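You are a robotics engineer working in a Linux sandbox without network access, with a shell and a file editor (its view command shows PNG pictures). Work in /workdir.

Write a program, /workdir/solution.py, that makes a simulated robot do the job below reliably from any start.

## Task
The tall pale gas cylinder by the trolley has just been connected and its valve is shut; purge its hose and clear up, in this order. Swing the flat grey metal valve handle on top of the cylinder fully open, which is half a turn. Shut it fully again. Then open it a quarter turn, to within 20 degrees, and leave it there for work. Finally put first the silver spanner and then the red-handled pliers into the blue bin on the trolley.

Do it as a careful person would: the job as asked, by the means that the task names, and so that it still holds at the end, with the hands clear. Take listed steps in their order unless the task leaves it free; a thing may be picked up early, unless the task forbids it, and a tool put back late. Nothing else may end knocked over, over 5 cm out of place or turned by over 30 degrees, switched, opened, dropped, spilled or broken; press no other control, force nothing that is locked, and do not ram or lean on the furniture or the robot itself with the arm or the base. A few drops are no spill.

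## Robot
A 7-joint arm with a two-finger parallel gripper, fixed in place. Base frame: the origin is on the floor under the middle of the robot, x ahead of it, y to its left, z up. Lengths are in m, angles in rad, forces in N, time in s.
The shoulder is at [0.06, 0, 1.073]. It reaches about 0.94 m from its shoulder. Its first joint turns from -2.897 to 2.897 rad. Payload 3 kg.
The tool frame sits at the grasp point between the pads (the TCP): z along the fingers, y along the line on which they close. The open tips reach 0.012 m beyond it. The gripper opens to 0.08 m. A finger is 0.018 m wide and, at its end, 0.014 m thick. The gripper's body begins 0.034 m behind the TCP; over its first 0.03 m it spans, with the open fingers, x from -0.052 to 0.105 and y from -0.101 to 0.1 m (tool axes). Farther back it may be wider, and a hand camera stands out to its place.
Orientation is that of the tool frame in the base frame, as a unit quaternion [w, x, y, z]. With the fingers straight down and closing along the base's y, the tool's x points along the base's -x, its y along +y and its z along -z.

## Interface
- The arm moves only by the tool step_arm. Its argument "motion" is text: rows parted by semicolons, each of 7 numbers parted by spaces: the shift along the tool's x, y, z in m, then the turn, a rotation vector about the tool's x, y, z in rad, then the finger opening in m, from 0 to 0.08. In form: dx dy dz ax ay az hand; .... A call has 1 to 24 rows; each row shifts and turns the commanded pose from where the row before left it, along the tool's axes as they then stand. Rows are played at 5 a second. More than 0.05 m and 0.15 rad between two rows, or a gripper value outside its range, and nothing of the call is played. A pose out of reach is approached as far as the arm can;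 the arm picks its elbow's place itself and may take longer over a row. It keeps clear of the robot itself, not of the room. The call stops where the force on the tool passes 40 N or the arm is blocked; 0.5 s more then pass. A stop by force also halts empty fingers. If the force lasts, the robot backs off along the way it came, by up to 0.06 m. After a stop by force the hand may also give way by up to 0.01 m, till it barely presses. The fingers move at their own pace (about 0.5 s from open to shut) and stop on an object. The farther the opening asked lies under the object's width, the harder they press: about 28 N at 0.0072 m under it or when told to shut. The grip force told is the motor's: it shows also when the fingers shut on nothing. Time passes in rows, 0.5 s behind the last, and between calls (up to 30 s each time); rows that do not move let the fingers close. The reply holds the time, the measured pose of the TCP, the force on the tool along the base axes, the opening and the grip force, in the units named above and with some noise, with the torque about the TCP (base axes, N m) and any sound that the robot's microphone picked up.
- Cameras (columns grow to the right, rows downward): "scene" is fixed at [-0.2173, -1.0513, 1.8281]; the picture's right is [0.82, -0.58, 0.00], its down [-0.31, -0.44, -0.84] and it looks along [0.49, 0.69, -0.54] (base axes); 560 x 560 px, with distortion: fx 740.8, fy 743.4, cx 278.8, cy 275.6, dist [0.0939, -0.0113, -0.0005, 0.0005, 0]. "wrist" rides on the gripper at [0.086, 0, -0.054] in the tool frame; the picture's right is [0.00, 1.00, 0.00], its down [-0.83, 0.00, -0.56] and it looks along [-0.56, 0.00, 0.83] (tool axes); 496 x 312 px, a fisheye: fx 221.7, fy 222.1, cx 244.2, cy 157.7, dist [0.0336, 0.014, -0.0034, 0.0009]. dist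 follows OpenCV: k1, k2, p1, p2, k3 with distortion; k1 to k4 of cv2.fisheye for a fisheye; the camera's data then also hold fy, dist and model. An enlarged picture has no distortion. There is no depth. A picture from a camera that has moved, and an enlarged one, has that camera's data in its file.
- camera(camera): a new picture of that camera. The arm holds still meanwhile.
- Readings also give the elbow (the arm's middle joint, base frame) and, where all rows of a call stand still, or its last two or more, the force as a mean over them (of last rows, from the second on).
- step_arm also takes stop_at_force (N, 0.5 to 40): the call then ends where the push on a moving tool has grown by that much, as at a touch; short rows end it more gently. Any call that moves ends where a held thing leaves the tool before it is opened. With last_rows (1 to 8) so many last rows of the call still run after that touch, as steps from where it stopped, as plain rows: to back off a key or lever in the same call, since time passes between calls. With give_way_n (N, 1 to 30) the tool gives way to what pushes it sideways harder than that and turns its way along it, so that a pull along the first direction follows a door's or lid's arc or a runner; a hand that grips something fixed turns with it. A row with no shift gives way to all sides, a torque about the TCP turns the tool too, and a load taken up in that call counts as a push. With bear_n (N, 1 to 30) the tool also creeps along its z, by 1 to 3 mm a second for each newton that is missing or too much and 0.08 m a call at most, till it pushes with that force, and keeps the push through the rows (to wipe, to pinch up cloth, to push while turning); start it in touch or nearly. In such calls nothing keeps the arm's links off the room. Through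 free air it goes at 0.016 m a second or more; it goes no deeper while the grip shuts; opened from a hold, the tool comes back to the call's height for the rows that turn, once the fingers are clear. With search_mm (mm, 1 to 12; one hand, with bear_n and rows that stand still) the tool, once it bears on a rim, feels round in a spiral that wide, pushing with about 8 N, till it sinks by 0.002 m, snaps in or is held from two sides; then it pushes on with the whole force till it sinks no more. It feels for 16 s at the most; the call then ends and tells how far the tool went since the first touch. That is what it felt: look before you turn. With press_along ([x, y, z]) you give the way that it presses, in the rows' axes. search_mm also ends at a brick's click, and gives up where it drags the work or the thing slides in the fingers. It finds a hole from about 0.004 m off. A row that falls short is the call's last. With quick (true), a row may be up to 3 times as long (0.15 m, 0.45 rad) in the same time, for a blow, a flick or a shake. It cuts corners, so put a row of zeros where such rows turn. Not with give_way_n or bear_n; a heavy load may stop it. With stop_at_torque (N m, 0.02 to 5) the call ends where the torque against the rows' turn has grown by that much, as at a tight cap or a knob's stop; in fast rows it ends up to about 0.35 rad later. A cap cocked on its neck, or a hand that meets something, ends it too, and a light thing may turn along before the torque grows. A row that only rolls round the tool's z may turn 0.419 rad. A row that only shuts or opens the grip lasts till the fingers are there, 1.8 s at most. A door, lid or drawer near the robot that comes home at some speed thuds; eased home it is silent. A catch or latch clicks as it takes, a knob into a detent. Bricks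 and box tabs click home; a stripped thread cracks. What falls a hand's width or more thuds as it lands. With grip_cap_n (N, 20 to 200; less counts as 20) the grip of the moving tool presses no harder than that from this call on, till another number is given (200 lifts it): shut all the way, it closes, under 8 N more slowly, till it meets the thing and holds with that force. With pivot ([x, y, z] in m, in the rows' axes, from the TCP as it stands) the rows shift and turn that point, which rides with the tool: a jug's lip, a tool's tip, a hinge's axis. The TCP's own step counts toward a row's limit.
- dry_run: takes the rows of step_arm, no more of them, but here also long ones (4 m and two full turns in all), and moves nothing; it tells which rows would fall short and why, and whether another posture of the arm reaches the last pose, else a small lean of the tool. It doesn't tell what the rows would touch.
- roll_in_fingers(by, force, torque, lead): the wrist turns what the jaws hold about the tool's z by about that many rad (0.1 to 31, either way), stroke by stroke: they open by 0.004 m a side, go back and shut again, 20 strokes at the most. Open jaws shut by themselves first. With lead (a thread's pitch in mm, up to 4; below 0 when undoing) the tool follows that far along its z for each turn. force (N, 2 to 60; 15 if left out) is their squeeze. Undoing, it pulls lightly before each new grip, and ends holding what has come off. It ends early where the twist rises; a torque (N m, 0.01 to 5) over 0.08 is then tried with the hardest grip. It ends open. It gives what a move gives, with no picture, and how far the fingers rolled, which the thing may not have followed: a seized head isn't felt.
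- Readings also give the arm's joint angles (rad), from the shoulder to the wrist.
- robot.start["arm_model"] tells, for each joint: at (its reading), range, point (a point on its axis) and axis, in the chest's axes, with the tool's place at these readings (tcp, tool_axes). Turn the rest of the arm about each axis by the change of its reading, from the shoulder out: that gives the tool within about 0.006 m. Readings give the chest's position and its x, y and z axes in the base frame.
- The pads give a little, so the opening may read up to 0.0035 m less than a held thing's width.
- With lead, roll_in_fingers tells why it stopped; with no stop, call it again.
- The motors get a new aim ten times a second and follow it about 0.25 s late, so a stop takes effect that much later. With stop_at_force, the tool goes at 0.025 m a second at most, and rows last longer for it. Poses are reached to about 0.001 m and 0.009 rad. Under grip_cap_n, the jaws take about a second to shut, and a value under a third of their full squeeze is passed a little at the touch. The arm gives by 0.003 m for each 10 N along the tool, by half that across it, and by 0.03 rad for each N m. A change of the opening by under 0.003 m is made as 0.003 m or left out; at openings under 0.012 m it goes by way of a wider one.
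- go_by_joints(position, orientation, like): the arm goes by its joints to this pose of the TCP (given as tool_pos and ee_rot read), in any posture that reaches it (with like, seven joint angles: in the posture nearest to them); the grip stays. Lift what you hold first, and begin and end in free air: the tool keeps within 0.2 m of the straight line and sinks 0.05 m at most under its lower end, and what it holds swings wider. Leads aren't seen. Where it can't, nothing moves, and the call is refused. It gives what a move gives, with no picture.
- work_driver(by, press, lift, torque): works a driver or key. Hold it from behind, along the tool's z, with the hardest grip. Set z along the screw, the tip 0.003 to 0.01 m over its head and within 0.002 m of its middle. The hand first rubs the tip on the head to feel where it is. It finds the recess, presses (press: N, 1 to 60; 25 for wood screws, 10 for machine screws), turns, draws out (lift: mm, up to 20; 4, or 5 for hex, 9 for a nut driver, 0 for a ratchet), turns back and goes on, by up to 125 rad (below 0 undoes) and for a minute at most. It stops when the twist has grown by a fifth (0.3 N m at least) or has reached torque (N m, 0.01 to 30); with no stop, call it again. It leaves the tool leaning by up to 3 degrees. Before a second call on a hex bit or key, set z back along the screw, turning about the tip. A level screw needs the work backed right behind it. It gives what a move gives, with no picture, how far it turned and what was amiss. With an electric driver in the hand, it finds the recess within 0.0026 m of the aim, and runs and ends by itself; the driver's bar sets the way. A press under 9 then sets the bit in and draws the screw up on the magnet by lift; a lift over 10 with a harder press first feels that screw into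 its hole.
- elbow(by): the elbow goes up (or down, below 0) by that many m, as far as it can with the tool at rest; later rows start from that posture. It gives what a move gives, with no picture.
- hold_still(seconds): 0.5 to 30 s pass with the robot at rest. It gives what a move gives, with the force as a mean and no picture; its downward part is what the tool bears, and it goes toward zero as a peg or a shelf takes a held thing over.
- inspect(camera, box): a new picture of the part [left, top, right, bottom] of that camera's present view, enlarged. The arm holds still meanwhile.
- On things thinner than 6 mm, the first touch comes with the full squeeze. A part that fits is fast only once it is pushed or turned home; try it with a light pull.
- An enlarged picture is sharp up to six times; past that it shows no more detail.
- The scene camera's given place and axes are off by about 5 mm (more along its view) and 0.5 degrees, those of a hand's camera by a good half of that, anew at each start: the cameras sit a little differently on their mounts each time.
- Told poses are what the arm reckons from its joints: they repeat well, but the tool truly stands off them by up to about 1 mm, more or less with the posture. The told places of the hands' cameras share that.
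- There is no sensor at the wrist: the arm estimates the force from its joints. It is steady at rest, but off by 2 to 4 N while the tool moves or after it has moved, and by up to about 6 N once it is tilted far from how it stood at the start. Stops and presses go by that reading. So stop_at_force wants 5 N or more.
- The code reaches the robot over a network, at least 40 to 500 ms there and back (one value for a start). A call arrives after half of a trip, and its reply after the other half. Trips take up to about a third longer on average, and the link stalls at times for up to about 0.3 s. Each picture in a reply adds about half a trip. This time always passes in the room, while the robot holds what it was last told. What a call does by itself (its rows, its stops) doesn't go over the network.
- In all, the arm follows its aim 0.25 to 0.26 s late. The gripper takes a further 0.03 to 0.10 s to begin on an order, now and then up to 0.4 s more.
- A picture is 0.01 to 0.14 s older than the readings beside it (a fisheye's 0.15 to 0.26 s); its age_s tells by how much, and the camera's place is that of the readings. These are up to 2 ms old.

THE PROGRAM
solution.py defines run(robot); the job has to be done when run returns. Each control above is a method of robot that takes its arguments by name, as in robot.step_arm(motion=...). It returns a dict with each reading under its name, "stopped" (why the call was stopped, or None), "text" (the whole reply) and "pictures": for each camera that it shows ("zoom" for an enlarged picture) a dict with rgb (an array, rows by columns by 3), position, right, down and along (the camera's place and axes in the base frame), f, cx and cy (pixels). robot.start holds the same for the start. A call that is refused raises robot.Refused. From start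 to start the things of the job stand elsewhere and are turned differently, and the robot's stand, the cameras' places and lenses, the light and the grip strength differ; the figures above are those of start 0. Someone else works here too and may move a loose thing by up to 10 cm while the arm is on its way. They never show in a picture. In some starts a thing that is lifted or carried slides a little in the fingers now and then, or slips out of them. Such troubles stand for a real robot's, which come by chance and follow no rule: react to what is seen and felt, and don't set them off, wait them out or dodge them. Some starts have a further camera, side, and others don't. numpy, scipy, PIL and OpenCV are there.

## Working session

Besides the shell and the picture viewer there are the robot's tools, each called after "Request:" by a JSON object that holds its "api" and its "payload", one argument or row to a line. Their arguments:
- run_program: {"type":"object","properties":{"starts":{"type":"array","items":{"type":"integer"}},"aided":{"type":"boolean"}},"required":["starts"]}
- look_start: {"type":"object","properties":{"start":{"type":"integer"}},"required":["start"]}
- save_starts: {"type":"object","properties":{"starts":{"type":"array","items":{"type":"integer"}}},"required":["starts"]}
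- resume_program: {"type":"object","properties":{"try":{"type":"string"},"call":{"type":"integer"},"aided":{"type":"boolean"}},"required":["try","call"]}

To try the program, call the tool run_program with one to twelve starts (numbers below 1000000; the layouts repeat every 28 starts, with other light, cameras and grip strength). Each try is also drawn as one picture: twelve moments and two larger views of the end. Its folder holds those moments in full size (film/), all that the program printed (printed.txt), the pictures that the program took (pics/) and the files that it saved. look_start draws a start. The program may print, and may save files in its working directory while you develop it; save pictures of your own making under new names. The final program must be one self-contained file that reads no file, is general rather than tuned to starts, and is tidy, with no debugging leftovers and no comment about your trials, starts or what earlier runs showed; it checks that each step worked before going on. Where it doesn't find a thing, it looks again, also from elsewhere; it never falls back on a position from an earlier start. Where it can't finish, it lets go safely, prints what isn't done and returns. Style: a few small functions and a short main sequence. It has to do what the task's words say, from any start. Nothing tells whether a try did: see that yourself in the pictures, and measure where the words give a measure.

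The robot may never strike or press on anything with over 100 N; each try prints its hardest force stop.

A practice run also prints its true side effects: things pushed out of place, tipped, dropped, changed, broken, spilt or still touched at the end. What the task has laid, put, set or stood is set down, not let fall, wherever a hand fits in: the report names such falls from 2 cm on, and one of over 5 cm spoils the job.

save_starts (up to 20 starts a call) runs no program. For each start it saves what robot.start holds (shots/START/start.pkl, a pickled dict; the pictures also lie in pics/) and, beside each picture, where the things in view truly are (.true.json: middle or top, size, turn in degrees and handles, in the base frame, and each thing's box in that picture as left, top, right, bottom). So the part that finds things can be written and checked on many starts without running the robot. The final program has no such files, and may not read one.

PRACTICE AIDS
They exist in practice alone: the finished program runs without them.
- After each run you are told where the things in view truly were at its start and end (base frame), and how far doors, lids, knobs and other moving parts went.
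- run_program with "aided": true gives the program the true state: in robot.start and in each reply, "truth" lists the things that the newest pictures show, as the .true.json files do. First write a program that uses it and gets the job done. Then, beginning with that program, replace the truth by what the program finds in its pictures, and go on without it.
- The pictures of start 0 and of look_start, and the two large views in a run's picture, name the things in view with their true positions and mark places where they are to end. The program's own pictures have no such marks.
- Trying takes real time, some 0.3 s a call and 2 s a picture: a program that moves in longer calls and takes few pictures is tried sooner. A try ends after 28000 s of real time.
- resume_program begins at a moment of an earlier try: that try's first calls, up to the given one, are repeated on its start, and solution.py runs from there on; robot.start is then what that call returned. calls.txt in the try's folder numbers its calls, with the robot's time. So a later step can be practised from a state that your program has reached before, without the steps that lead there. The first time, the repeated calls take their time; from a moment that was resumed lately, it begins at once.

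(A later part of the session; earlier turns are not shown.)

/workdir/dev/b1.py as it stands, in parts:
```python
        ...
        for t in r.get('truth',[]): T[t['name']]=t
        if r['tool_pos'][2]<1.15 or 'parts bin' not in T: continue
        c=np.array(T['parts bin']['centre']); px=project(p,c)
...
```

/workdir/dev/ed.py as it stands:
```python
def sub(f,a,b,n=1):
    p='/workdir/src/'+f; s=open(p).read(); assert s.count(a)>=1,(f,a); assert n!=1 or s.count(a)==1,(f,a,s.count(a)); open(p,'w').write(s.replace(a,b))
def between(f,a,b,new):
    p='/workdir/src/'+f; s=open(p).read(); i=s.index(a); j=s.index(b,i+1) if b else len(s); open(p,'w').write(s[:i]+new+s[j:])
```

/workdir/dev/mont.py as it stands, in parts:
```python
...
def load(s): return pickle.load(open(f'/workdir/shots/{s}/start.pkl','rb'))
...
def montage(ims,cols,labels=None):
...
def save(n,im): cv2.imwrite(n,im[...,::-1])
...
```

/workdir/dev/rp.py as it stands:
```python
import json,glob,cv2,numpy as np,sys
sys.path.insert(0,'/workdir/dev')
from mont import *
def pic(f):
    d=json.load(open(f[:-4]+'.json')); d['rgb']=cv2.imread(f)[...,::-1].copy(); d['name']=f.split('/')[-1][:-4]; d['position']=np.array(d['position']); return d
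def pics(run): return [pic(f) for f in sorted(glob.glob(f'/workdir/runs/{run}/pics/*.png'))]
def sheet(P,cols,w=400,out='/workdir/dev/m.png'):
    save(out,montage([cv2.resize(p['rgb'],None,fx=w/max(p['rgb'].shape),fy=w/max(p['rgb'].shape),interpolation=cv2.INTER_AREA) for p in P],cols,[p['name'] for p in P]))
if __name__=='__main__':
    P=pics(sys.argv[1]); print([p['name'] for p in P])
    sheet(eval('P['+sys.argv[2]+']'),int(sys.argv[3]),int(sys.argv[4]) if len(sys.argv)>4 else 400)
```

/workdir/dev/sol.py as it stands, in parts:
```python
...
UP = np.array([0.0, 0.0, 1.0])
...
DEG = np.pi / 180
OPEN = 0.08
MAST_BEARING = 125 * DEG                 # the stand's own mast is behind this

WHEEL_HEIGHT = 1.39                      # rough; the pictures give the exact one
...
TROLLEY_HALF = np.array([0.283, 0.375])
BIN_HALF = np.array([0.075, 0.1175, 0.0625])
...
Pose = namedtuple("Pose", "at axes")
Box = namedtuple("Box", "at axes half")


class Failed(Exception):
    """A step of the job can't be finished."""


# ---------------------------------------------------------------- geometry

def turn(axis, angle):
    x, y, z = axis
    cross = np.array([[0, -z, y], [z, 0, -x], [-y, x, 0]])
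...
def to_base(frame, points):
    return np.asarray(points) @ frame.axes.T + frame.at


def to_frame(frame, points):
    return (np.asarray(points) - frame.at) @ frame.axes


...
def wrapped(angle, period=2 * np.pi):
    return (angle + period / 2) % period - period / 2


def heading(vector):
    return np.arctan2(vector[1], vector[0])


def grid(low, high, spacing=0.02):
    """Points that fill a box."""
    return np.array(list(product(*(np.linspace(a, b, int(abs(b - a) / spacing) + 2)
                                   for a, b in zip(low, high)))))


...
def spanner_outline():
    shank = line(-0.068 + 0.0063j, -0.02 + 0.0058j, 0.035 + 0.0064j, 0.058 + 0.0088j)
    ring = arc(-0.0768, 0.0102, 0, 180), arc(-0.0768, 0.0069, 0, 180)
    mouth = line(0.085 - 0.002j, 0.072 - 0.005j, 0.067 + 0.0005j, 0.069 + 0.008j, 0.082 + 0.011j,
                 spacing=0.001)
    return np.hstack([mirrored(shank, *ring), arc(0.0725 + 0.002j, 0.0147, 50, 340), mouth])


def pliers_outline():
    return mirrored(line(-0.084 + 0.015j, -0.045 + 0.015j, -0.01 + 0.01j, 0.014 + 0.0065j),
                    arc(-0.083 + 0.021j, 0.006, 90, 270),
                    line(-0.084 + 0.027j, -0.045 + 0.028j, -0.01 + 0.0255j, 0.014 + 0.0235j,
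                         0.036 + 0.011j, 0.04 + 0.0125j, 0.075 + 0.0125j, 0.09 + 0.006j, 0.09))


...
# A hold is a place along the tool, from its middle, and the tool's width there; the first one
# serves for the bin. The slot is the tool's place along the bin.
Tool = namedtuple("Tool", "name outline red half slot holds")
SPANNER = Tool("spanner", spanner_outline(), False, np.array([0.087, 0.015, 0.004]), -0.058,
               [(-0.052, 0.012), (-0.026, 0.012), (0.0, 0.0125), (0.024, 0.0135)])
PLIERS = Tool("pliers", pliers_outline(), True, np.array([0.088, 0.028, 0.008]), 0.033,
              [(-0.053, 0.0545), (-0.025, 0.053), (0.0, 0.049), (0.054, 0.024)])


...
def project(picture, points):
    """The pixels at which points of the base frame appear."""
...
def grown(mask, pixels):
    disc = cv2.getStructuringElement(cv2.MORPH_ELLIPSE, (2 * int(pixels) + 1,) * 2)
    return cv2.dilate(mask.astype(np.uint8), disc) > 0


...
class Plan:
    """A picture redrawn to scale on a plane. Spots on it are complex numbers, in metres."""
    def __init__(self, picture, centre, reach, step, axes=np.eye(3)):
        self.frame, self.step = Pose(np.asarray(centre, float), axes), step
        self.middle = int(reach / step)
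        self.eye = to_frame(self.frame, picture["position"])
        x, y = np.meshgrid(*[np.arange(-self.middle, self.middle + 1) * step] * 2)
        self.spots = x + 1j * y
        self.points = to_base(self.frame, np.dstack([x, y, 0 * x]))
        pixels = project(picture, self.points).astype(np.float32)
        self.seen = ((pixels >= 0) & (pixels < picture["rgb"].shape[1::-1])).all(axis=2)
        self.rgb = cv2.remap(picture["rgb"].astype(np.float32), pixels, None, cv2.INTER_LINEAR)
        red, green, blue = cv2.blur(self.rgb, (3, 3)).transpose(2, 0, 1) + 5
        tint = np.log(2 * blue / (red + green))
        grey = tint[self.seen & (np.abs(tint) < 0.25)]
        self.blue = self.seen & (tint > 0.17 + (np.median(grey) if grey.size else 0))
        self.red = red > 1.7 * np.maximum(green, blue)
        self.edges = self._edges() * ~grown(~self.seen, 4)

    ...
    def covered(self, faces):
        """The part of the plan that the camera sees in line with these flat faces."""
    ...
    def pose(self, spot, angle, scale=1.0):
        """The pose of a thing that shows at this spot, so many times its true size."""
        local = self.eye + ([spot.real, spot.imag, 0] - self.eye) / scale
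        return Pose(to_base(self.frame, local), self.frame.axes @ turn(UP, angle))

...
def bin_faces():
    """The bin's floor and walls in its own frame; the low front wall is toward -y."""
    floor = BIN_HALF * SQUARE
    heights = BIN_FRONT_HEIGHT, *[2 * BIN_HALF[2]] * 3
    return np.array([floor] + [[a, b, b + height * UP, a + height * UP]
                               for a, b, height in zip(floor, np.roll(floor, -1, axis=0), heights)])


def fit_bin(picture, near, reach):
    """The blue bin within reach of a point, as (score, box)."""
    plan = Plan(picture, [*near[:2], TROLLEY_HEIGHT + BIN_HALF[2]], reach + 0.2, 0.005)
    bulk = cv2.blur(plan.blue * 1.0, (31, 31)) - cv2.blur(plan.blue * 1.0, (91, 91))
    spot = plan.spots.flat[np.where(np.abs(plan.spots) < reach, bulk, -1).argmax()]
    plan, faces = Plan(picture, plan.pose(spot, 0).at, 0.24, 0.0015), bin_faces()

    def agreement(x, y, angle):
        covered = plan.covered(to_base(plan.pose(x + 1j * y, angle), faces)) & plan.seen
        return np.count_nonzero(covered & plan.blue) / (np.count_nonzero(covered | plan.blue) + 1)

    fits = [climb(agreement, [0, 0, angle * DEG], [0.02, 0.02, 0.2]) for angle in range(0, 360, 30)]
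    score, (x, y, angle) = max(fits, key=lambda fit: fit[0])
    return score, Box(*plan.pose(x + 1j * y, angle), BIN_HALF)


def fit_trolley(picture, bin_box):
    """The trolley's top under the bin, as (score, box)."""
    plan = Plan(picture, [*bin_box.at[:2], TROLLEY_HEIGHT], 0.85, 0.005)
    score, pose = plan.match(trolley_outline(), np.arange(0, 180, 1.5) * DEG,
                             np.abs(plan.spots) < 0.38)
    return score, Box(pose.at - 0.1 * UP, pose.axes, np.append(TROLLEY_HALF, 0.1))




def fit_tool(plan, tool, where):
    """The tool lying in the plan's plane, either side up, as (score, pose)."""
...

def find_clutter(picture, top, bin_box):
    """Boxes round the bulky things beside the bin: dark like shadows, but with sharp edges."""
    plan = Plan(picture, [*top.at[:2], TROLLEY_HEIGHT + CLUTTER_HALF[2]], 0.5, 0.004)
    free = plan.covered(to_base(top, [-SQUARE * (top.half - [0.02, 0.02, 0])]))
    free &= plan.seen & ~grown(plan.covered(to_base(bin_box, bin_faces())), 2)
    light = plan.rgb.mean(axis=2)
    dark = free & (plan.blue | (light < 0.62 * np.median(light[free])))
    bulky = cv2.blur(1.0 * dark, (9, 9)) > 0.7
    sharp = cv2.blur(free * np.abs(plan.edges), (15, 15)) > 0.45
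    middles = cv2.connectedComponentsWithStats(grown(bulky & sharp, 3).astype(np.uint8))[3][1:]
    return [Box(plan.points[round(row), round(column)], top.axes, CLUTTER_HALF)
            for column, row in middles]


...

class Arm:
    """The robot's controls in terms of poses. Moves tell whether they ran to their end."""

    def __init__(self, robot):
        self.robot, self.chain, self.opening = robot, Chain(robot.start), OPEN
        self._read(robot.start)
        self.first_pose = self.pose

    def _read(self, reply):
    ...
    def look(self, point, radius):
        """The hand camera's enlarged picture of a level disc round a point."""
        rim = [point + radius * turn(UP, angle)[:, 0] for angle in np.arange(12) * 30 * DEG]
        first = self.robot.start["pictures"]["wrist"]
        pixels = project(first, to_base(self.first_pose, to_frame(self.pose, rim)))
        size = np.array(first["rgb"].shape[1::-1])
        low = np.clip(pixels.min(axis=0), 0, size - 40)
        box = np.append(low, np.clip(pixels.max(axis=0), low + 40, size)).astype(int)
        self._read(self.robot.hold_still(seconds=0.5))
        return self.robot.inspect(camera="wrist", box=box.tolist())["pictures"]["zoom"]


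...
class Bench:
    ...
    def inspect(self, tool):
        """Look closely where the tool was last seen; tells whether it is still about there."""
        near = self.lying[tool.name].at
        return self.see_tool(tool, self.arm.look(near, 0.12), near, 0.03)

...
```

```bash
cd /workdir/dev; sed -i "s/r\['tool_pos'\]\[2\]<1.15/p['position'][2]<1.3/" b1.py; python b1.py
```

```text
013_start2 003_wrist f222 [0 0] med 0.68 nonblue 0 half 422 dip [0, 0, 0] rel 0 red 0
013_start2 007_zoom f356 [0 0] med 0.66 nonblue 0 half 2 dip [9, 0, 0] rel 0 red 0
013_start2 030_zoom f358 [0 0] med 0.66 nonblue 0 half 0 dip [9, 0, 0] rel 0 red 0
013_start2 075_zoom f358 [0 0] med 0.67 nonblue 0 half 0 dip [12, 0, 0] rel 0 red 0
013_start2 122_zoom f1228 [1 0] med 0.66 nonblue 0 half 155 dip [401, 184, 71] rel 245 red 0
013_start2 126_zoom f358 [1 0] med 0.65 nonblue 0 half 187 dip [301, 108, 9] rel 227 red 0
013_start2 167_zoom f1232 [1 1] med 0.65 nonblue 1210 half 2119 dip [2332, 1763, 1368] rel 2134 red 759
013_start5 003_wrist f222 [0 0] med 0.63 nonblue 7 half 959 dip [0, 0, 0] rel 3 red 0
013_start5 007_zoom f341 [0 0] med 0.57 nonblue 0 half 3936 dip [19, 0, 0] rel 0 red 0
013_start5 058_zoom f1142 [1 0] med 0.59 nonblue 404 half 4942 dip [1815, 1033, 617] rel 1604 red 0
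013_start5 061_zoom f341 [1 0] med 0.54 nonblue 232 half 4124 dip [1056, 667, 399] rel 1254 red 0
013_start5 103_zoom f341 [1 0] med 0.54 nonblue 171 half 4343 dip [1033, 620, 315] rel 1302 red 0
013_start5 146_zoom f1156 [1 1] med 0.55 nonblue 3058 half 6303 dip [4846, 3734, 3229] rel 4795 red 2105
013_start8 003_wrist f222 [0 0] med 0.55 nonblue 0 half 769 dip [0, 0, 0] rel 0 red 0
013_start8 007_zoom f375 [0 0] med 0.56 nonblue 0 half 199 dip [0, 0, 0] rel 0 red 0
013_start8 052_zoom f377 [0 0] med 0.56 nonblue 0 half 191 dip [0, 0, 0] rel 0 red 0
013_start8 101_zoom f1297 [1 0] med 0.55 nonblue 1530 half 2251 dip [2695, 2024, 1875] rel 2560 red 0
013_start8 104_zoom f379 [1 0] med 0.54 nonblue 1455 half 2936 dip [2540, 1900, 1570] rel 2689 red 0
013_start8 147_zoom f1295 [1 1] med 0.54 nonblue 5828 half 6924 dip [7591, 6755, 6431] rel 7404 red 3922
014_start0 011_zoom f352 [0 0] med 0.58 nonblue 0 half 0 dip [123, 12, 0] rel 8 red 0
014_start0 035_zoom f354 [0 0] med 0.58 nonblue 0 half 0 dip [149, 10, 0] rel 0 red 0
014_start0 086_zoom f852 [1 0] med 0.58 nonblue 299 half 918 dip [1483, 905, 622] rel 1094 red 0
014_start0 089_zoom f352 [1 0] med 0.58 nonblue 270 half 1057 dip [1403, 954, 599] rel 1181 red 0
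014_start0 133_zoom f855 [1 1] med 0.57 nonblue 3228 half 4175 dip [5159, 4298, 3738] rel 4642 red 2496
014_start7 003_wrist f222 [0 0] med 0.60 nonblue 0 half 0 dip [0, 0, 0] rel 0 red 0
014_start7 007_zoom f340 [0 0] med 0.59 nonblue 0 half 0 dip [287, 0, 0] rel 0 red 0
014_start7 059_zoom f1096 [1 0] med 0.58 nonblue 838 half 1202 dip [1678, 1154, 997] rel 1329 red 0
014_start7 063_zoom f340 [1 0] med 0.57 nonblue 935 half 1609 dip [2038, 1382, 1113] rel 1753 red 0
014_start7 103_zoom f340 [1 0] med 0.57 nonblue 918 half 1594 dip [1955, 1367, 1101] rel 1722 red 0
014_start7 146_zoom f1099 [1 1] med 0.56 nonblue 4098 half 4853 dip [5551, 4891, 4516] rel 5149 red 2916
014_start18 007_zoom f331 [0 0] med 0.40 nonblue 0 half 0 dip [22, 0, 0] rel 129 red 0
014_start18 035_zoom f333 [0 0] med 0.40 nonblue 0 half 0 dip [48, 0, 0] rel 161 red 0
014_start18 085_zoom f1012 [1 0] med 0.40 nonblue 246 half 551 dip [747, 363, 297] rel 850 red 0
014_start18 089_zoom f334 [1 0] med 0.40 nonblue 282 half 750 dip [580, 347, 238] rel 905 red 0
014_start18 133_zoom f1014 [1 1] med 0.40 nonblue 2415 half 3177 dip [3362, 2712, 2503] rel 3640 red 1937
014_start1 003_wrist f222 [0 0] med 0.62 nonblue 0 half 13 dip [0, 0, 0] rel 0 red 0
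014_start1 007_zoom f348 [0 0] med 0.64 nonblue 0 half 0 dip [12, 0, 0] rel 0 red 0
014_start1 053_zoom f350 [1 0] med 0.62 nonblue 408 half 1075 dip [1395, 1024, 795] rel 1244 red 0
014_start1 092_zoom f348 [1 0] med 0.61 nonblue 372 half 974 dip [1341, 1006, 782] rel 1158 red 0
014_start4 003_wrist f222 [0 0] med 0.63 nonblue 1 half 994 dip [0, 0, 0] rel 0 red 0
014_start4 007_zoom f341 [0 0] med 0.63 nonblue 0 half 89 dip [0, 0, 0] rel 0 red 0
014_start4 054_zoom f341 [0 0] med 0.63 nonblue 0 half 133 dip [0, 0, 0] rel 0 red 0
```

```bash
cd /workdir/dev; cat > b2.py <<'E'
from rp import *
import sol,pickle,re,time; from sol import *
np.set_printoptions(precision=3,suppress=True)
for run in ('013_start2','013_start5','013_start8','014_start0','014_start7','014_start18'):
    L=pickle.load(open(f'../runs/{run}/log.pkl','rb'))
    P=[p for p in pics(run) if not p['name'].startswith('000')]
    R=[l for l in L if l[1] in('inspect','camera')]
    T={}
    for p,(n,k,r) in zip(P,R):
        for t in r.get('truth',[]): T[t['name']]=t
        if p['position'][2]>1.3 or 'parts bin' not in T: continue
        c=np.array(T['parts bin']['centre']); tp=np.array(L[n-2][2]['tool_pos'])
        if np.linalg.norm((tp-c)[:2])>.11: continue
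        t0=time.time(); s,b=fit_bin(p,c,.2)
        print(run,p['name'],'%.3f'%tp[2],'%.2f'%s,b.at-c,'%.0f'%(wrapped(heading(b.axes[:,0])-T['parts bin']['yaw']*DEG)/DEG),'%.1fs'%(time.time()-t0))
E
python b2.py; cat v1.py
```

```text
013_start2 107_zoom 1.124 0.78 [-0.002 -0.001  0.   ] 1 0.1s
013_start2 115_wrist 0.966 0.74 [-0.005  0.     0.   ] 1 0.1s
013_start2 119_zoom 1.038 0.84 [-0.    -0.002  0.   ] 0 0.1s
013_start2 153_zoom 1.124 0.58 [-0.001 -0.002  0.   ] 0 0.1s
013_start2 160_wrist 0.964 0.76 [-0.001 -0.001  0.   ] 1 0.1s
013_start2 164_zoom 1.039 0.67 [ 0.001 -0.008  0.   ] -0 0.1s
013_start5 041_zoom 1.125 0.87 [-0.006  0.001  0.   ] -1 0.1s
013_start5 050_wrist 0.966 0.87 [-0.004  0.029  0.   ] -59 0.1s
013_start5 054_zoom 1.039 0.90 [-0.012 -0.001  0.   ] -3 0.1s
013_start5 131_zoom 1.124 0.55 [-0.    -0.001  0.   ] -2 0.1s
013_start5 139_wrist 0.965 0.57 [0.023 0.048 0.   ] -90 0.1s
013_start5 143_zoom 1.039 0.61 [ 0.003 -0.008  0.   ] -8 0.1s
013_start8 085_zoom 1.123 0.67 [0.001 0.001 0.   ] 0 0.1s
013_start8 093_wrist 0.966 0.71 [ 0.008 -0.002  0.   ] 0 0.1s
013_start8 097_zoom 1.038 0.79 [0.001 0.004 0.   ] 1 0.1s
013_start8 132_zoom 1.124 0.63 [0.    0.003 0.   ] -2 0.1s
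013_start8 139_wrist 0.964 0.66 [-0.001 -0.002  0.   ] 1 0.1s
013_start8 144_zoom 1.039 0.76 [0.001 0.    0.   ] 1 0.1s
014_start0 070_zoom 1.121 0.69 [-0.001  0.002  0.   ] -0 0.1s
014_start0 078_wrist 0.960 0.72 [-0.     0.001  0.   ] -0 0.1s
014_start0 082_zoom 1.039 0.83 [-0.001  0.003  0.   ] -0 0.1s
014_start0 118_zoom 1.121 0.57 [-0.001  0.001  0.   ] -0 0.1s
014_start0 126_wrist 0.960 0.67 [0.001 0.001 0.   ] -0 0.1s
014_start0 130_zoom 1.039 0.71 [-0.003  0.006  0.   ] 3 0.1s
014_start7 042_zoom 1.121 0.88 [-0.007  0.002  0.   ] -1 0.1s
014_start7 051_wrist 0.964 0.85 [ 0.054 -0.015  0.   ] 76 0.1s
014_start7 055_zoom 1.040 0.92 [0.001 0.01  0.   ] 0 0.1s
014_start7 131_zoom 1.121 0.50 [ 0.002 -0.01   0.   ] -0 0.1s
014_start7 138_wrist 0.960 0.62 [-0.001 -0.008  0.   ] 0 0.1s
014_start7 143_zoom 1.039 0.76 [-0.017  0.034  0.   ] 180 0.1s
014_start18 070_zoom 1.120 0.74 [-0.005  0.001  0.   ] 1 0.1s
014_start18 077_wrist 0.962 0.69 [ 0.005 -0.003  0.   ] -0 0.1s
014_start18 082_zoom 1.038 0.83 [-0.007  0.003  0.   ] -0 0.1s
014_start18 118_zoom 1.121 0.53 [-0.005  0.001  0.   ] 0 0.1s
014_start18 125_wrist 0.963 0.59 [-0.005  0.005  0.   ] 0 0.1s
014_start18 130_zoom 1.039 0.65 [-0.011 -0.004  0.   ] -6 0.1s
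from rp import *
import sol,time; from sol import *
np.set_printoptions(precision=4,suppress=True,linewidth=200)
ims=[]
def draw(im,p,pts,col):
    for u,v in project(p,pts):
        if 0<u<im.shape[1]-1 and 0<v<im.shape[0]-1: im[int(round(v)),int(round(u))]=col
def pts(o,pose): return to_base(pose,np.column_stack([o[0].real,o[0].imag,0*o[0].real]))
def wire(F): return np.vstack([np.linspace(a,b,30) for f in F for a,b in zip(f,np.roll(f,1,0))])
def boxw(b):
    f=np.array([(-1,-1,-1),(1,-1,-1),(1,1,-1),(-1,1,-1)]); return to_base(b,wire([f*b.half,-f*b.half]))
if __name__=='__main__':
  for run in sorted(glob.glob('/workdir/runs/01[012]_*'))[:1]+sorted(glob.glob('/workdir/runs/01[12]_*')):
    run=run.split('/')[-1]; s=int(run.split('start')[1]); T=truth(s%28)
    Z=[p for p in pics(run) if 'zoom' in p['name']]
    t0=time.time(); sb,b=fit_bin(Z[0],Z[0]['position'],.7); st,t=fit_trolley(Z[0],b); sb2,b2=fit_bin(Z[1],b.at,.1); t1=time.time()
    e=lambda n,p,per=360:'%s %.0f'%(np.round((p.at-T[n]['centre']-(n=='pliers')*.01*p.axes[:,1])[:2]*1000),wrapped(heading(p.axes[:,0])/DEG-T[n]['yaw'],per))
    R=[]
    for tool in (SPANNER,PLIERS):
        pl=Plan(Z[0],t.at+.106*UP,.5,.002); pl.edges*=~grown(pl.blue,3)&pl.within(t,.05)&~(pl.within(t,.012)&~pl.within(t,-.012))
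        R+=fit_tool(pl,tool,pl.within(t))
    s1,p1,s2,p2=R; C=find_clutter(Z[0],t,b)
    print(s,'sp %.2f %s | pl %.2f %s'%(s1,e('spanner',p1),s2,e('pliers',p2)),[np.round(abs(to_frame(t,c.at)[:2])*1000).tolist() for c in C],'%.1f %.1f'%(t1-t0,time.time()-t1))
    im=Z[0]['rgb'].copy()
    draw(im,Z[0],pts(spanner_outline(),p1),(0,255,0)); draw(im,Z[0],pts(pliers_outline(),p2),(255,255,0)); draw(im,Z[0],to_base(b,wire(bin_faces())),(255,255,255)); draw(im,Z[0],boxw(t)[120:],(255,0,0))
    for c in C: draw(im,Z[0],boxw(c),(0,255,255))
    ims.append(cv2.resize(im[60:460,30:470],(396,360),interpolation=cv2.INTER_AREA))
  save('/workdir/dev/m.png',montage(ims,5))
```

```bash
cd /workdir/dev; cp -r ../src ../dev/src_bak1; python - <<'E'
from ed import *
sub('1_head.py','''MAST_BEARING = 125 * DEG                 # the stand's own mast is behind this
''','''BEARING_LIMITS = -125 * DEG, 82 * DEG    # farther left, the raised hand meets the stand's mast
''')
sub('1_head.py','''Box = namedtuple("Box", "at axes half")
''','''Box = namedtuple("Box", "at axes half")

# The robot's own column, its mast and the mast's head.
STAND = [Box(np.array(at), np.eye(3), np.array(half)) for at, half in (
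    ((0.06, 0, 0.67), (0.09, 0.09, 0.5)), ((-0.174, 0.164, 1.15), (0.05, 0.05, 0.42)),
    ((-0.135, 0.165, 1.565), (0.085, 0.1, 0.06)))]
''')
sub('1_head.py','''    """A step of the job can't be finished."""
''','''    """A step of the job can't be finished."""


def require(condition, complaint):
    if not condition:
        raise Failed(complaint)
''')
sub('2_vision.py','''# serves for the bin. The slot is the tool's place along the bin.
Tool = namedtuple("Tool", "name outline red half slot holds")
SPANNER = Tool("spanner", spanner_outline(), False, np.array([0.087, 0.015, 0.004]), -0.058,
               [(-0.052, 0.012), (-0.026, 0.012), (0.0, 0.0125), (0.024, 0.0135)])
PLIERS = Tool("pliers", pliers_outline(), True, np.array([0.088, 0.028, 0.008]), 0.033,
              [(-0.053, 0.0545), (-0.025, 0.053), (0.0, 0.049), (0.054, 0.024)])
''','''# serves for the bin. Slots are the tool's places along the bin, the best one first.
Tool = namedtuple("Tool", "name outline red half holds slots")
SPANNER = Tool("spanner", spanner_outline(), False, np.array([0.087, 0.015, 0.004]),
               [(-0.052, 0.012), (-0.026, 0.012), (0.0, 0.0125), (0.024, 0.0135)],
               [-0.058, -0.025])
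PLIERS = Tool("pliers", pliers_outline(), True, np.array([0.088, 0.028, 0.008]),
              [(-0.053, 0.0545), (-0.025, 0.053), (0.0, 0.049), (0.054, 0.024)],
              [0.033, -0.045])
''')
sub('2_vision.py','''        self.seen = ((pixels >= 0) & (pixels < picture["rgb"].shape[1::-1])).all(axis=2)
''','''        clear = picture.get("clear", np.ones(picture["rgb"].shape[:2], np.uint8))
        self.seen = cv2.remap(clear, pixels, None, cv2.INTER_NEAREST) > 0
''')
sub('2_vision.py','''    plan, faces = Plan(picture, plan.pose(spot, 0).at, 0.24, 0.0015), bin_faces()
''','''    plan, faces = Plan(picture, plan.pose(spot, 0).at, 0.24, 0.0015), bin_faces()
    known = plan.blue | (plan.seen & ~grown(plan.red, 2))
''')
sub('2_vision.py','''angle), faces)) & plan.seen
''','''angle), faces)) & known
''')
sub('2_vision.py','''np.append(TROLLEY_HALF, 0.1))




''','''np.append(TROLLEY_HALF, 0.1))


''')
sub('2_vision.py','''def find_clutter(''','''def shows_in_bin(picture, bin_box, tool):
    """Whether the bin's inside has red in it or, for a bright tool, small pale patches."""
    plan, faces = Plan(picture, bin_box.at, 0.22, 0.001), to_base(bin_box, bin_faces())
    mouth = plan.covered(faces[:1] + 2 * BIN_HALF[2] * UP) & ~plan.covered(faces[1:2])
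    inside = ~grown(~(mouth & plan.covered(faces) & plan.seen), 8)
    if tool.red:
        return np.count_nonzero(inside & plan.red) > 200
    pale = cv2.morphologyEx(plan.tint, cv2.MORPH_BLACKHAT, np.ones((21, 21))) > 0.3
    return np.count_nonzero(inside & pale) > 70


def find_clutter(''')
sub('2_vision.py','''        tint = np.log(2 * blue / (red + green))
        grey = tint[self.seen & (np.abs(tint) < 0.25)]
        self.blue = self.seen & (tint > 0.17''','''        self.tint = np.log(2 * blue / (red + green))
        grey = self.tint[self.seen & (np.abs(self.tint) < 0.25)]
        self.blue = self.seen & (self.tint > 0.17''')
sub('3_arm.py','''class Arm:''','''def without_hand(picture, hand, opening):
    """The picture with a mask of what the palm and the fingers leave clear."""
    palm = grid((-0.02, -0.1, -0.06), (0.02, 0.1, -0.033))
    finger = np.vstack([grid((-0.01, 0, 0), (0.01, 0.015, 0.013)),
                        grid((-0.011, 0, -0.034), (0.011, 0.028, -0.02))]) + [0, opening / 2, 0]
    clear = np.ones(picture["rgb"].shape[:2], np.uint8)
    for part in (palm, finger, finger * [1, -1, 1]):
        pixels = project(picture, to_base(hand, part)).clip(-20000, 20000).astype(np.int32)
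        cv2.fillConvexPoly(clear, cv2.convexHull(pixels), 0)
    return {**picture, "clear": clear}


class Arm:''')
sub('3_arm.py','''        return self.robot.inspect(camera="wrist", box=box.tolist())["pictures"]["zoom"]''','''        picture = self.robot.inspect(camera="wrist", box=box.tolist())["pictures"]["zoom"]
        return without_hand(picture, self.pose, self.width)''')
E
./build.sh; cat > lg.py <<'E'
from rp import *
import sol,pickle,re,time; from sol import *
np.set_printoptions(precision=3,suppress=True,linewidth=200)
def shots(run):
    L=pickle.load(open(f'/workdir/runs/{run}/log.pkl','rb'))
    P=iter([p for p in pics(run) if not p['name'].startswith('000')]); T={}
    for n,k,r in L:
        for t in r.get('truth',[]): T[t['name']]=t
        if 'tool_pos' in r:
            hand=Pose(np.array(r['tool_pos']),Rotation.from_quat(np.roll(r['ee_rot'],-1)).as_matrix()); w=r['grip_width']
        if k in('inspect','camera'):
            p=next(P)
            if k=='inspect': p=without_hand(p,hand,w)
            yield n,p,hand,w,dict(T)
E
cat > b2.py <<'E'
from lg import *
ims=[]
for run in ('013_start2','013_start5','013_start8','014_start0','014_start7','014_start18'):
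    for n,p,hand,w,T in shots(run):
        if p['position'][2]>1.3 or 'parts bin' not in T or 'clear' not in p: continue
        c=np.array(T['parts bin']['centre']); tp=hand.at
        if np.linalg.norm((tp-c)[:2])>.11: continue
        t0=time.time(); s,b=fit_bin(p,c,.2)
        print(run,p['name'],'%.3f'%tp[2],'%.2f'%s,b.at-c,'%.0f'%(wrapped(heading(b.axes[:,0])-T['parts bin']['yaw']*DEG)/DEG),shows_in_bin(p,b,SPANNER),shows_in_bin(p,b,PLIERS))
        q=dict(p); q['rgb']=p['rgb'].copy(); q['rgb'][...,1][p['clear']==0]//=2; ims.append(q)
sheet(ims[4:8]+ims[16:24],4,330)
for run in sorted(glob.glob('/workdir/runs/01[12]_*')):
    run=run.split('/')[-1]; Z=[p for p in pics(run) if 'zoom' in p['name']]
    b=fit_bin(Z[0],Z[0]['position'],.7)[1]; b2=fit_bin(Z[1],b.at,.1)[1]
    def cnt(picture,bin_box):
        plan, faces = Plan(picture, bin_box.at, 0.22, 0.001), to_base(bin_box, bin_faces())
        mouth = plan.covered(faces[:1] + 2 * BIN_HALF[2] * UP) & ~plan.covered(faces[1:2])
        inside = ~grown(~(mouth & plan.covered(faces) & plan.seen), 8)
        d=cv2.morphologyEx(plan.tint, cv2.MORPH_BLACKHAT, np.ones((21, 21)))
        return [int((inside&(d>x)).sum()) for x in (.3,.35,.4)]
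    print(run,cnt(Z[0],b),cnt(Z[1],b2))
E
python b2.py
```

```text
013_start2 107_zoom 1.124 0.86 [-0.002 -0.001  0.   ] 1 False False
013_start2 119_zoom 1.038 0.98 [-0.    -0.002  0.   ] 0 True False
013_start2 153_zoom 1.124 0.73 [-0.002 -0.002  0.   ] 1 True False
013_start2 164_zoom 1.039 0.92 [-0.001 -0.001  0.   ] 1 True True
013_start5 041_zoom 1.125 0.87 [-0.006  0.001  0.   ] -1 True False
013_start5 054_zoom 1.039 0.92 [-0.013 -0.001  0.   ] -3 True False
013_start5 131_zoom 1.124 0.90 [-0. -0.  0.] -1 True True
013_start5 143_zoom 1.039 0.90 [-0.003  0.001  0.   ] -1 True True
013_start8 085_zoom 1.123 0.81 [0.001 0.001 0.   ] 0 False False
013_start8 097_zoom 1.038 0.98 [-0.     0.002  0.   ] 0 True False
013_start8 132_zoom 1.124 0.96 [ 0.001 -0.002  0.   ] 1 True True
013_start8 144_zoom 1.039 0.95 [ 0.001 -0.001  0.   ] 2 True True
014_start0 070_zoom 1.121 0.82 [-0.001  0.003  0.   ] -1 False False
014_start0 082_zoom 1.039 0.98 [-0.     0.002  0.   ] -1 True False
014_start0 118_zoom 1.121 0.93 [-0.001  0.001  0.   ] -0 True True
014_start0 130_zoom 1.039 0.96 [0.001 0.001 0.   ] -1 True True
014_start7 042_zoom 1.121 0.88 [-0.007  0.002  0.   ] -1 True False
014_start7 055_zoom 1.040 0.93 [0.001 0.01  0.   ] 0 True False
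014_start7 131_zoom 1.121 0.95 [-0.002 -0.003  0.   ] 0 False True
014_start7 143_zoom 1.039 0.95 [-0.01   0.035  0.   ] -179 True True
014_start18 070_zoom 1.120 0.83 [-0.003  0.004  0.   ] -0 False False
014_start18 082_zoom 1.038 0.95 [-0.003  0.006  0.   ] -0 True False
014_start18 118_zoom 1.121 0.92 [-0.003 -0.001  0.   ] -0 True True
014_start18 130_zoom 1.039 0.92 [-0.003  0.003  0.   ] -0 True True
011_start13 [0, 0, 0] [386, 115, 0]
011_start23 [17, 4, 0] [3, 0, 0]
011_start25 [0, 0, 0] [15, 0, 0]
011_start4 [0, 0, 0] [21, 0, 0]
012_start28 [1, 0, 0] [33, 2, 0]
012_start29 [0, 0, 0] [0, 0, 0]
012_start31 [0, 0, 0] [358, 53, 0]
012_start33 [0, 0, 0] [15, 0, 0]
012_start34 [0, 0, 0] [0, 0, 0]
012_start35 [0, 0, 0] [0, 0, 0]
012_start36 [0, 0, 0] [0, 0, 0]
012_start37 [0, 0, 0] [0, 0, 0]
012_start38 [0, 0, 0] [0, 0, 0]
012_start39 [16, 7, 0] [10, 0, 0]
012_start40 [0, 0, 0] [0, 0, 0]
012_start42 [13, 0, 0] [3, 0, 0]
```

View /workdir/dev/m.png

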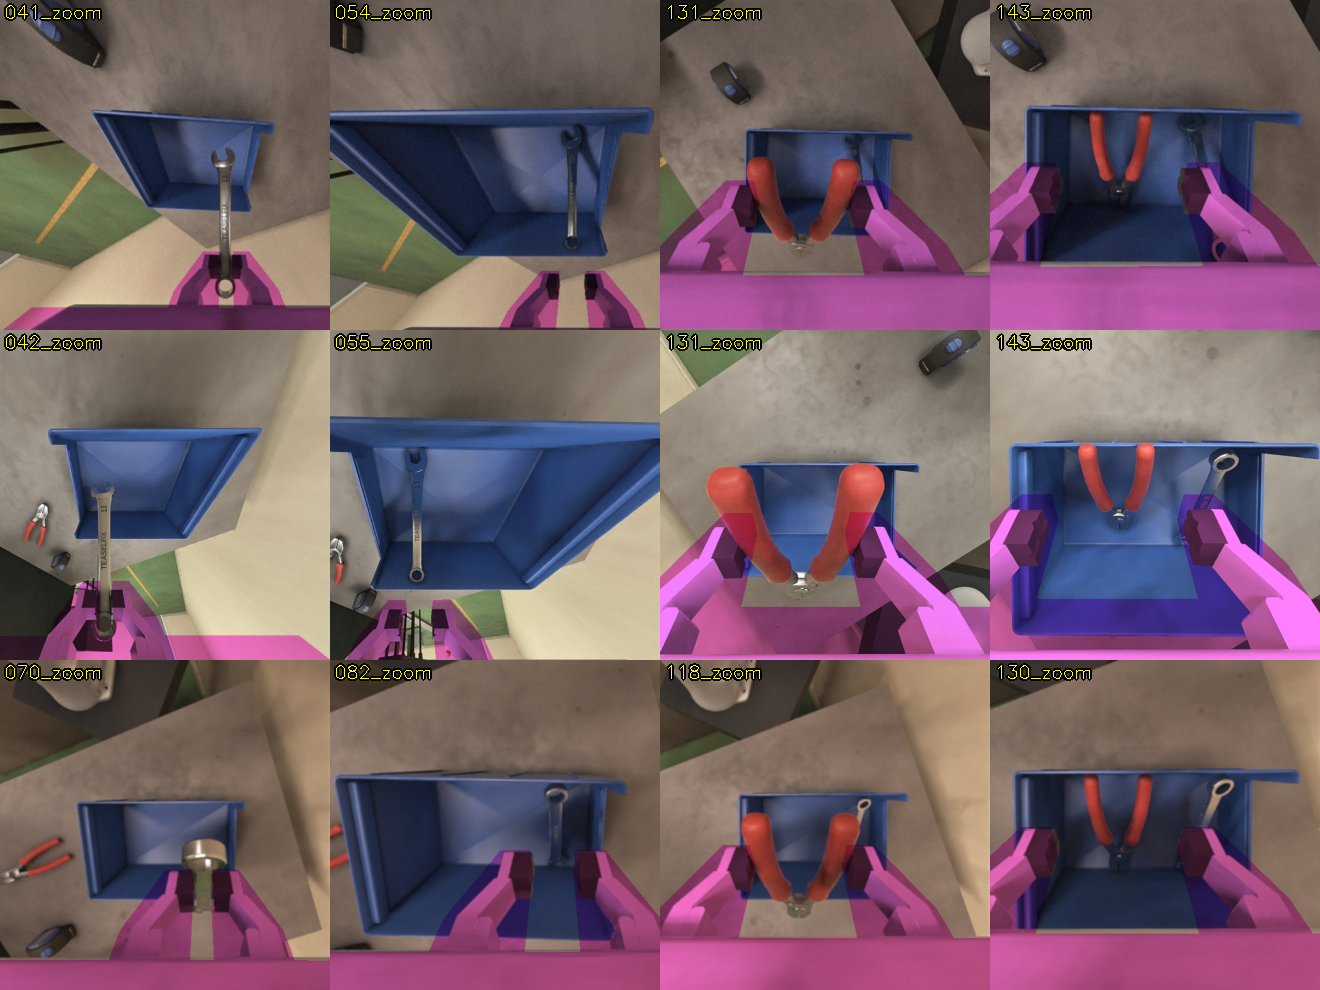

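```bash
cd /workdir/dev; cat > b3.py <<'E'
from lg import *
ims=[]
def cnt(picture,bin_box,show):
        plan, faces = Plan(picture, bin_box.at, 0.18, 0.001), to_base(bin_box, bin_faces())
        mouth = plan.covered(faces[:1] + 2 * BIN_HALF[2] * UP) & ~plan.covered(faces[1:2])
        inside = ~grown(~(mouth & plan.covered(faces) & plan.seen), 8)
        d=cv2.morphologyEx(plan.tint, cv2.MORPH_BLACKHAT, np.ones((21, 21)))
        if show:
            im=plan.rgb.astype(np.uint8); im[inside&(d>.3)]=(255,255,0); ims.append(im); ims.append((plan.tint*200).clip(0,255).astype(np.uint8))
        return [int((inside&(d>x)).sum()) for x in (.3,.35,.4)],[int((inside&(d>x)&(d>plan.tint)).sum()) for x in (.25,.3,.35)],[int((inside&(d>x+plan.tint)).sum()) for x in (.05,.1,.15)]
for run in sorted(glob.glob('/workdir/runs/01[12]_*')):
    run=run.split('/')[-1]; Z=[p for p in pics(run) if 'zoom' in p['name']]
    b=fit_bin(Z[0],Z[0]['position'],.7)[1]; b2=fit_bin(Z[1],b.at,.1)[1]
    print(run,cnt(Z[1],b2,run in('011_start13','012_start31')))
for run,n in (('013_start2','122'),('013_start5','058'),('013_start8','101'),('014_start0','086'),('014_start7','059'),('014_start18','085')):
    p=pic(f'/workdir/runs/{run}/pics/{n}_zoom.png'); print(run,cnt(p,fit_bin(p,p['position'],.7)[1],n in('122','085')))
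save('m.png',montage(ims,4))
for s in range(40):
    d=load(s); h=Pose(np.array(d['tool_pos']),Rotation.from_quat(np.roll(d['ee_rot'],-1)).as_matrix()); p=d['pictures']['wrist']; print(s,to_frame(h,p['position']),np.array(p['along'])@h.axes,round(p['f']),end=' | ' if s%2==0 else '\n')
E
python b3.py
```

```text
011_start13 ([386, 115, 0], [22, 22, 22], [0, 0, 0])
011_start23 ([3, 0, 0], [0, 0, 0], [0, 0, 0])
011_start25 ([15, 0, 0], [41, 15, 0], [6, 0, 0])
011_start4 ([21, 0, 0], [0, 0, 0], [0, 0, 0])
012_start28 ([33, 2, 0], [2, 2, 2], [0, 0, 0])
012_start29 ([0, 0, 0], [0, 0, 0], [0, 0, 0])
012_start31 ([358, 53, 0], [102, 102, 53], [0, 0, 0])
012_start33 ([15, 0, 0], [0, 0, 0], [0, 0, 0])
012_start34 ([0, 0, 0], [0, 0, 0], [0, 0, 0])
012_start35 ([0, 0, 0], [0, 0, 0], [0, 0, 0])
012_start36 ([0, 0, 0], [0, 0, 0], [0, 0, 0])
012_start37 ([0, 0, 0], [0, 0, 0], [0, 0, 0])
012_start38 ([0, 0, 0], [0, 0, 0], [0, 0, 0])
012_start39 ([10, 0, 0], [0, 0, 0], [0, 0, 0])
012_start40 ([0, 0, 0], [0, 0, 0], [0, 0, 0])
012_start42 ([3, 0, 0], [0, 0, 0], [0, 0, 0])
013_start2 ([183, 110, 75], [137, 137, 108], [101, 83, 59])
013_start5 ([1041, 717, 610], [1024, 923, 714], [964, 892, 822])
013_start8 ([2020, 1941, 1870], [2138, 2017, 1941], [2096, 2017, 1991])
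014_start0 ([899, 753, 617], [902, 847, 736], [834, 785, 722])
014_start7 ([1160, 1071, 995], [1180, 1135, 1065], [1139, 1107, 1066])
014_start18 ([394, 350, 301], [449, 391, 350], [501, 449, 414])
0 [ 0.086 -0.001 -0.054] [-0.563 -0.001  0.827] 222 | 1 [ 0.087  0.    -0.054] [-0.563  0.001  0.826] 222
2 [ 0.087 -0.    -0.054] [-0.563 -0.001  0.827] 222 | 3 [ 0.086 -0.    -0.054] [-0.562  0.002  0.827] 222
4 [ 0.087  0.    -0.054] [-0.562 -0.     0.827] 222 | 5 [ 0.086  0.001 -0.053] [-0.564 -0.002  0.826] 222
6 [ 0.086 -0.001 -0.054] [-0.562 -0.001  0.827] 222 | 7 [ 0.086 -0.001 -0.054] [-0.562  0.001  0.827] 222
8 [ 0.086  0.001 -0.054] [-0.563  0.     0.827] 222 | 9 [ 0.086 -0.001 -0.054] [-0.563 -0.     0.827] 222
10 [ 0.087 -0.    -0.054] [-0.563 -0.001  0.826] 222 | 11 [ 0.087 -0.    -0.054] [-0.563  0.002  0.826] 222
12 [ 0.087 -0.001 -0.054] [-0.563 -0.     0.826] 222 | 13 [ 0.086  0.001 -0.054] [-0.564  0.002  0.826] 222
14 [ 0.086  0.    -0.054] [-0.562  0.001  0.827] 222 | 15 [ 0.087 -0.    -0.054] [-0.563 -0.001  0.826] 222
16 [ 0.086  0.    -0.054] [-0.562  0.     0.827] 222 | 17 [ 0.085 -0.    -0.054] [-0.563  0.001  0.826] 222
18 [ 0.087  0.    -0.054] [-0.561 -0.     0.828] 222 | 19 [ 0.087  0.001 -0.053] [-0.562 -0.     0.827] 222
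20 [ 0.087  0.    -0.054] [-0.563 -0.     0.826] 222 | 21 [ 0.085  0.    -0.054] [-0.562  0.001  0.827] 222
22 [ 0.085  0.    -0.054] [-0.563  0.     0.827] 222 | 23 [ 0.086  0.001 -0.054] [-0.563  0.     0.826] 222
24 [ 0.086  0.001 -0.054] [-0.563 -0.002  0.826] 222 | 25 [ 0.087 -0.001 -0.054] [-0.563 -0.001  0.827] 222
26 [ 0.086  0.001 -0.054] [-0.561 -0.001  0.828] 222 | 27 [ 0.087  0.001 -0.054] [-0.563  0.001  0.826] 222
28 [ 0.087 -0.    -0.054] [-0.564 -0.002  0.826] 222 | 29 [ 0.086  0.001 -0.054] [-0.563  0.     0.826] 222
30 [ 0.085 -0.    -0.054] [-0.562  0.003  0.827] 222 | 31 [ 0.086 -0.    -0.054] [-0.564 -0.001  0.826] 222
32 [ 0.086  0.001 -0.054] [-0.562  0.001  0.828] 222 | 33 [ 0.086 -0.001 -0.054] [-0.563 -0.     0.826] 222
34 [ 0.087  0.001 -0.054] [-0.564  0.001  0.826] 222 | 35 [ 0.085  0.    -0.054] [-0.563  0.001  0.827] 222
36 [ 0.087  0.001 -0.054] [-0.564  0.     0.826] 222 | 37 [ 0.087  0.    -0.054] [-0.562  0.     0.827] 222
38 [ 0.087 -0.001 -0.054] [-0.562  0.     0.827] 222 | 39 [ 0.086 -0.001 -0.054] [-0.561  0.001  0.828] 222
```

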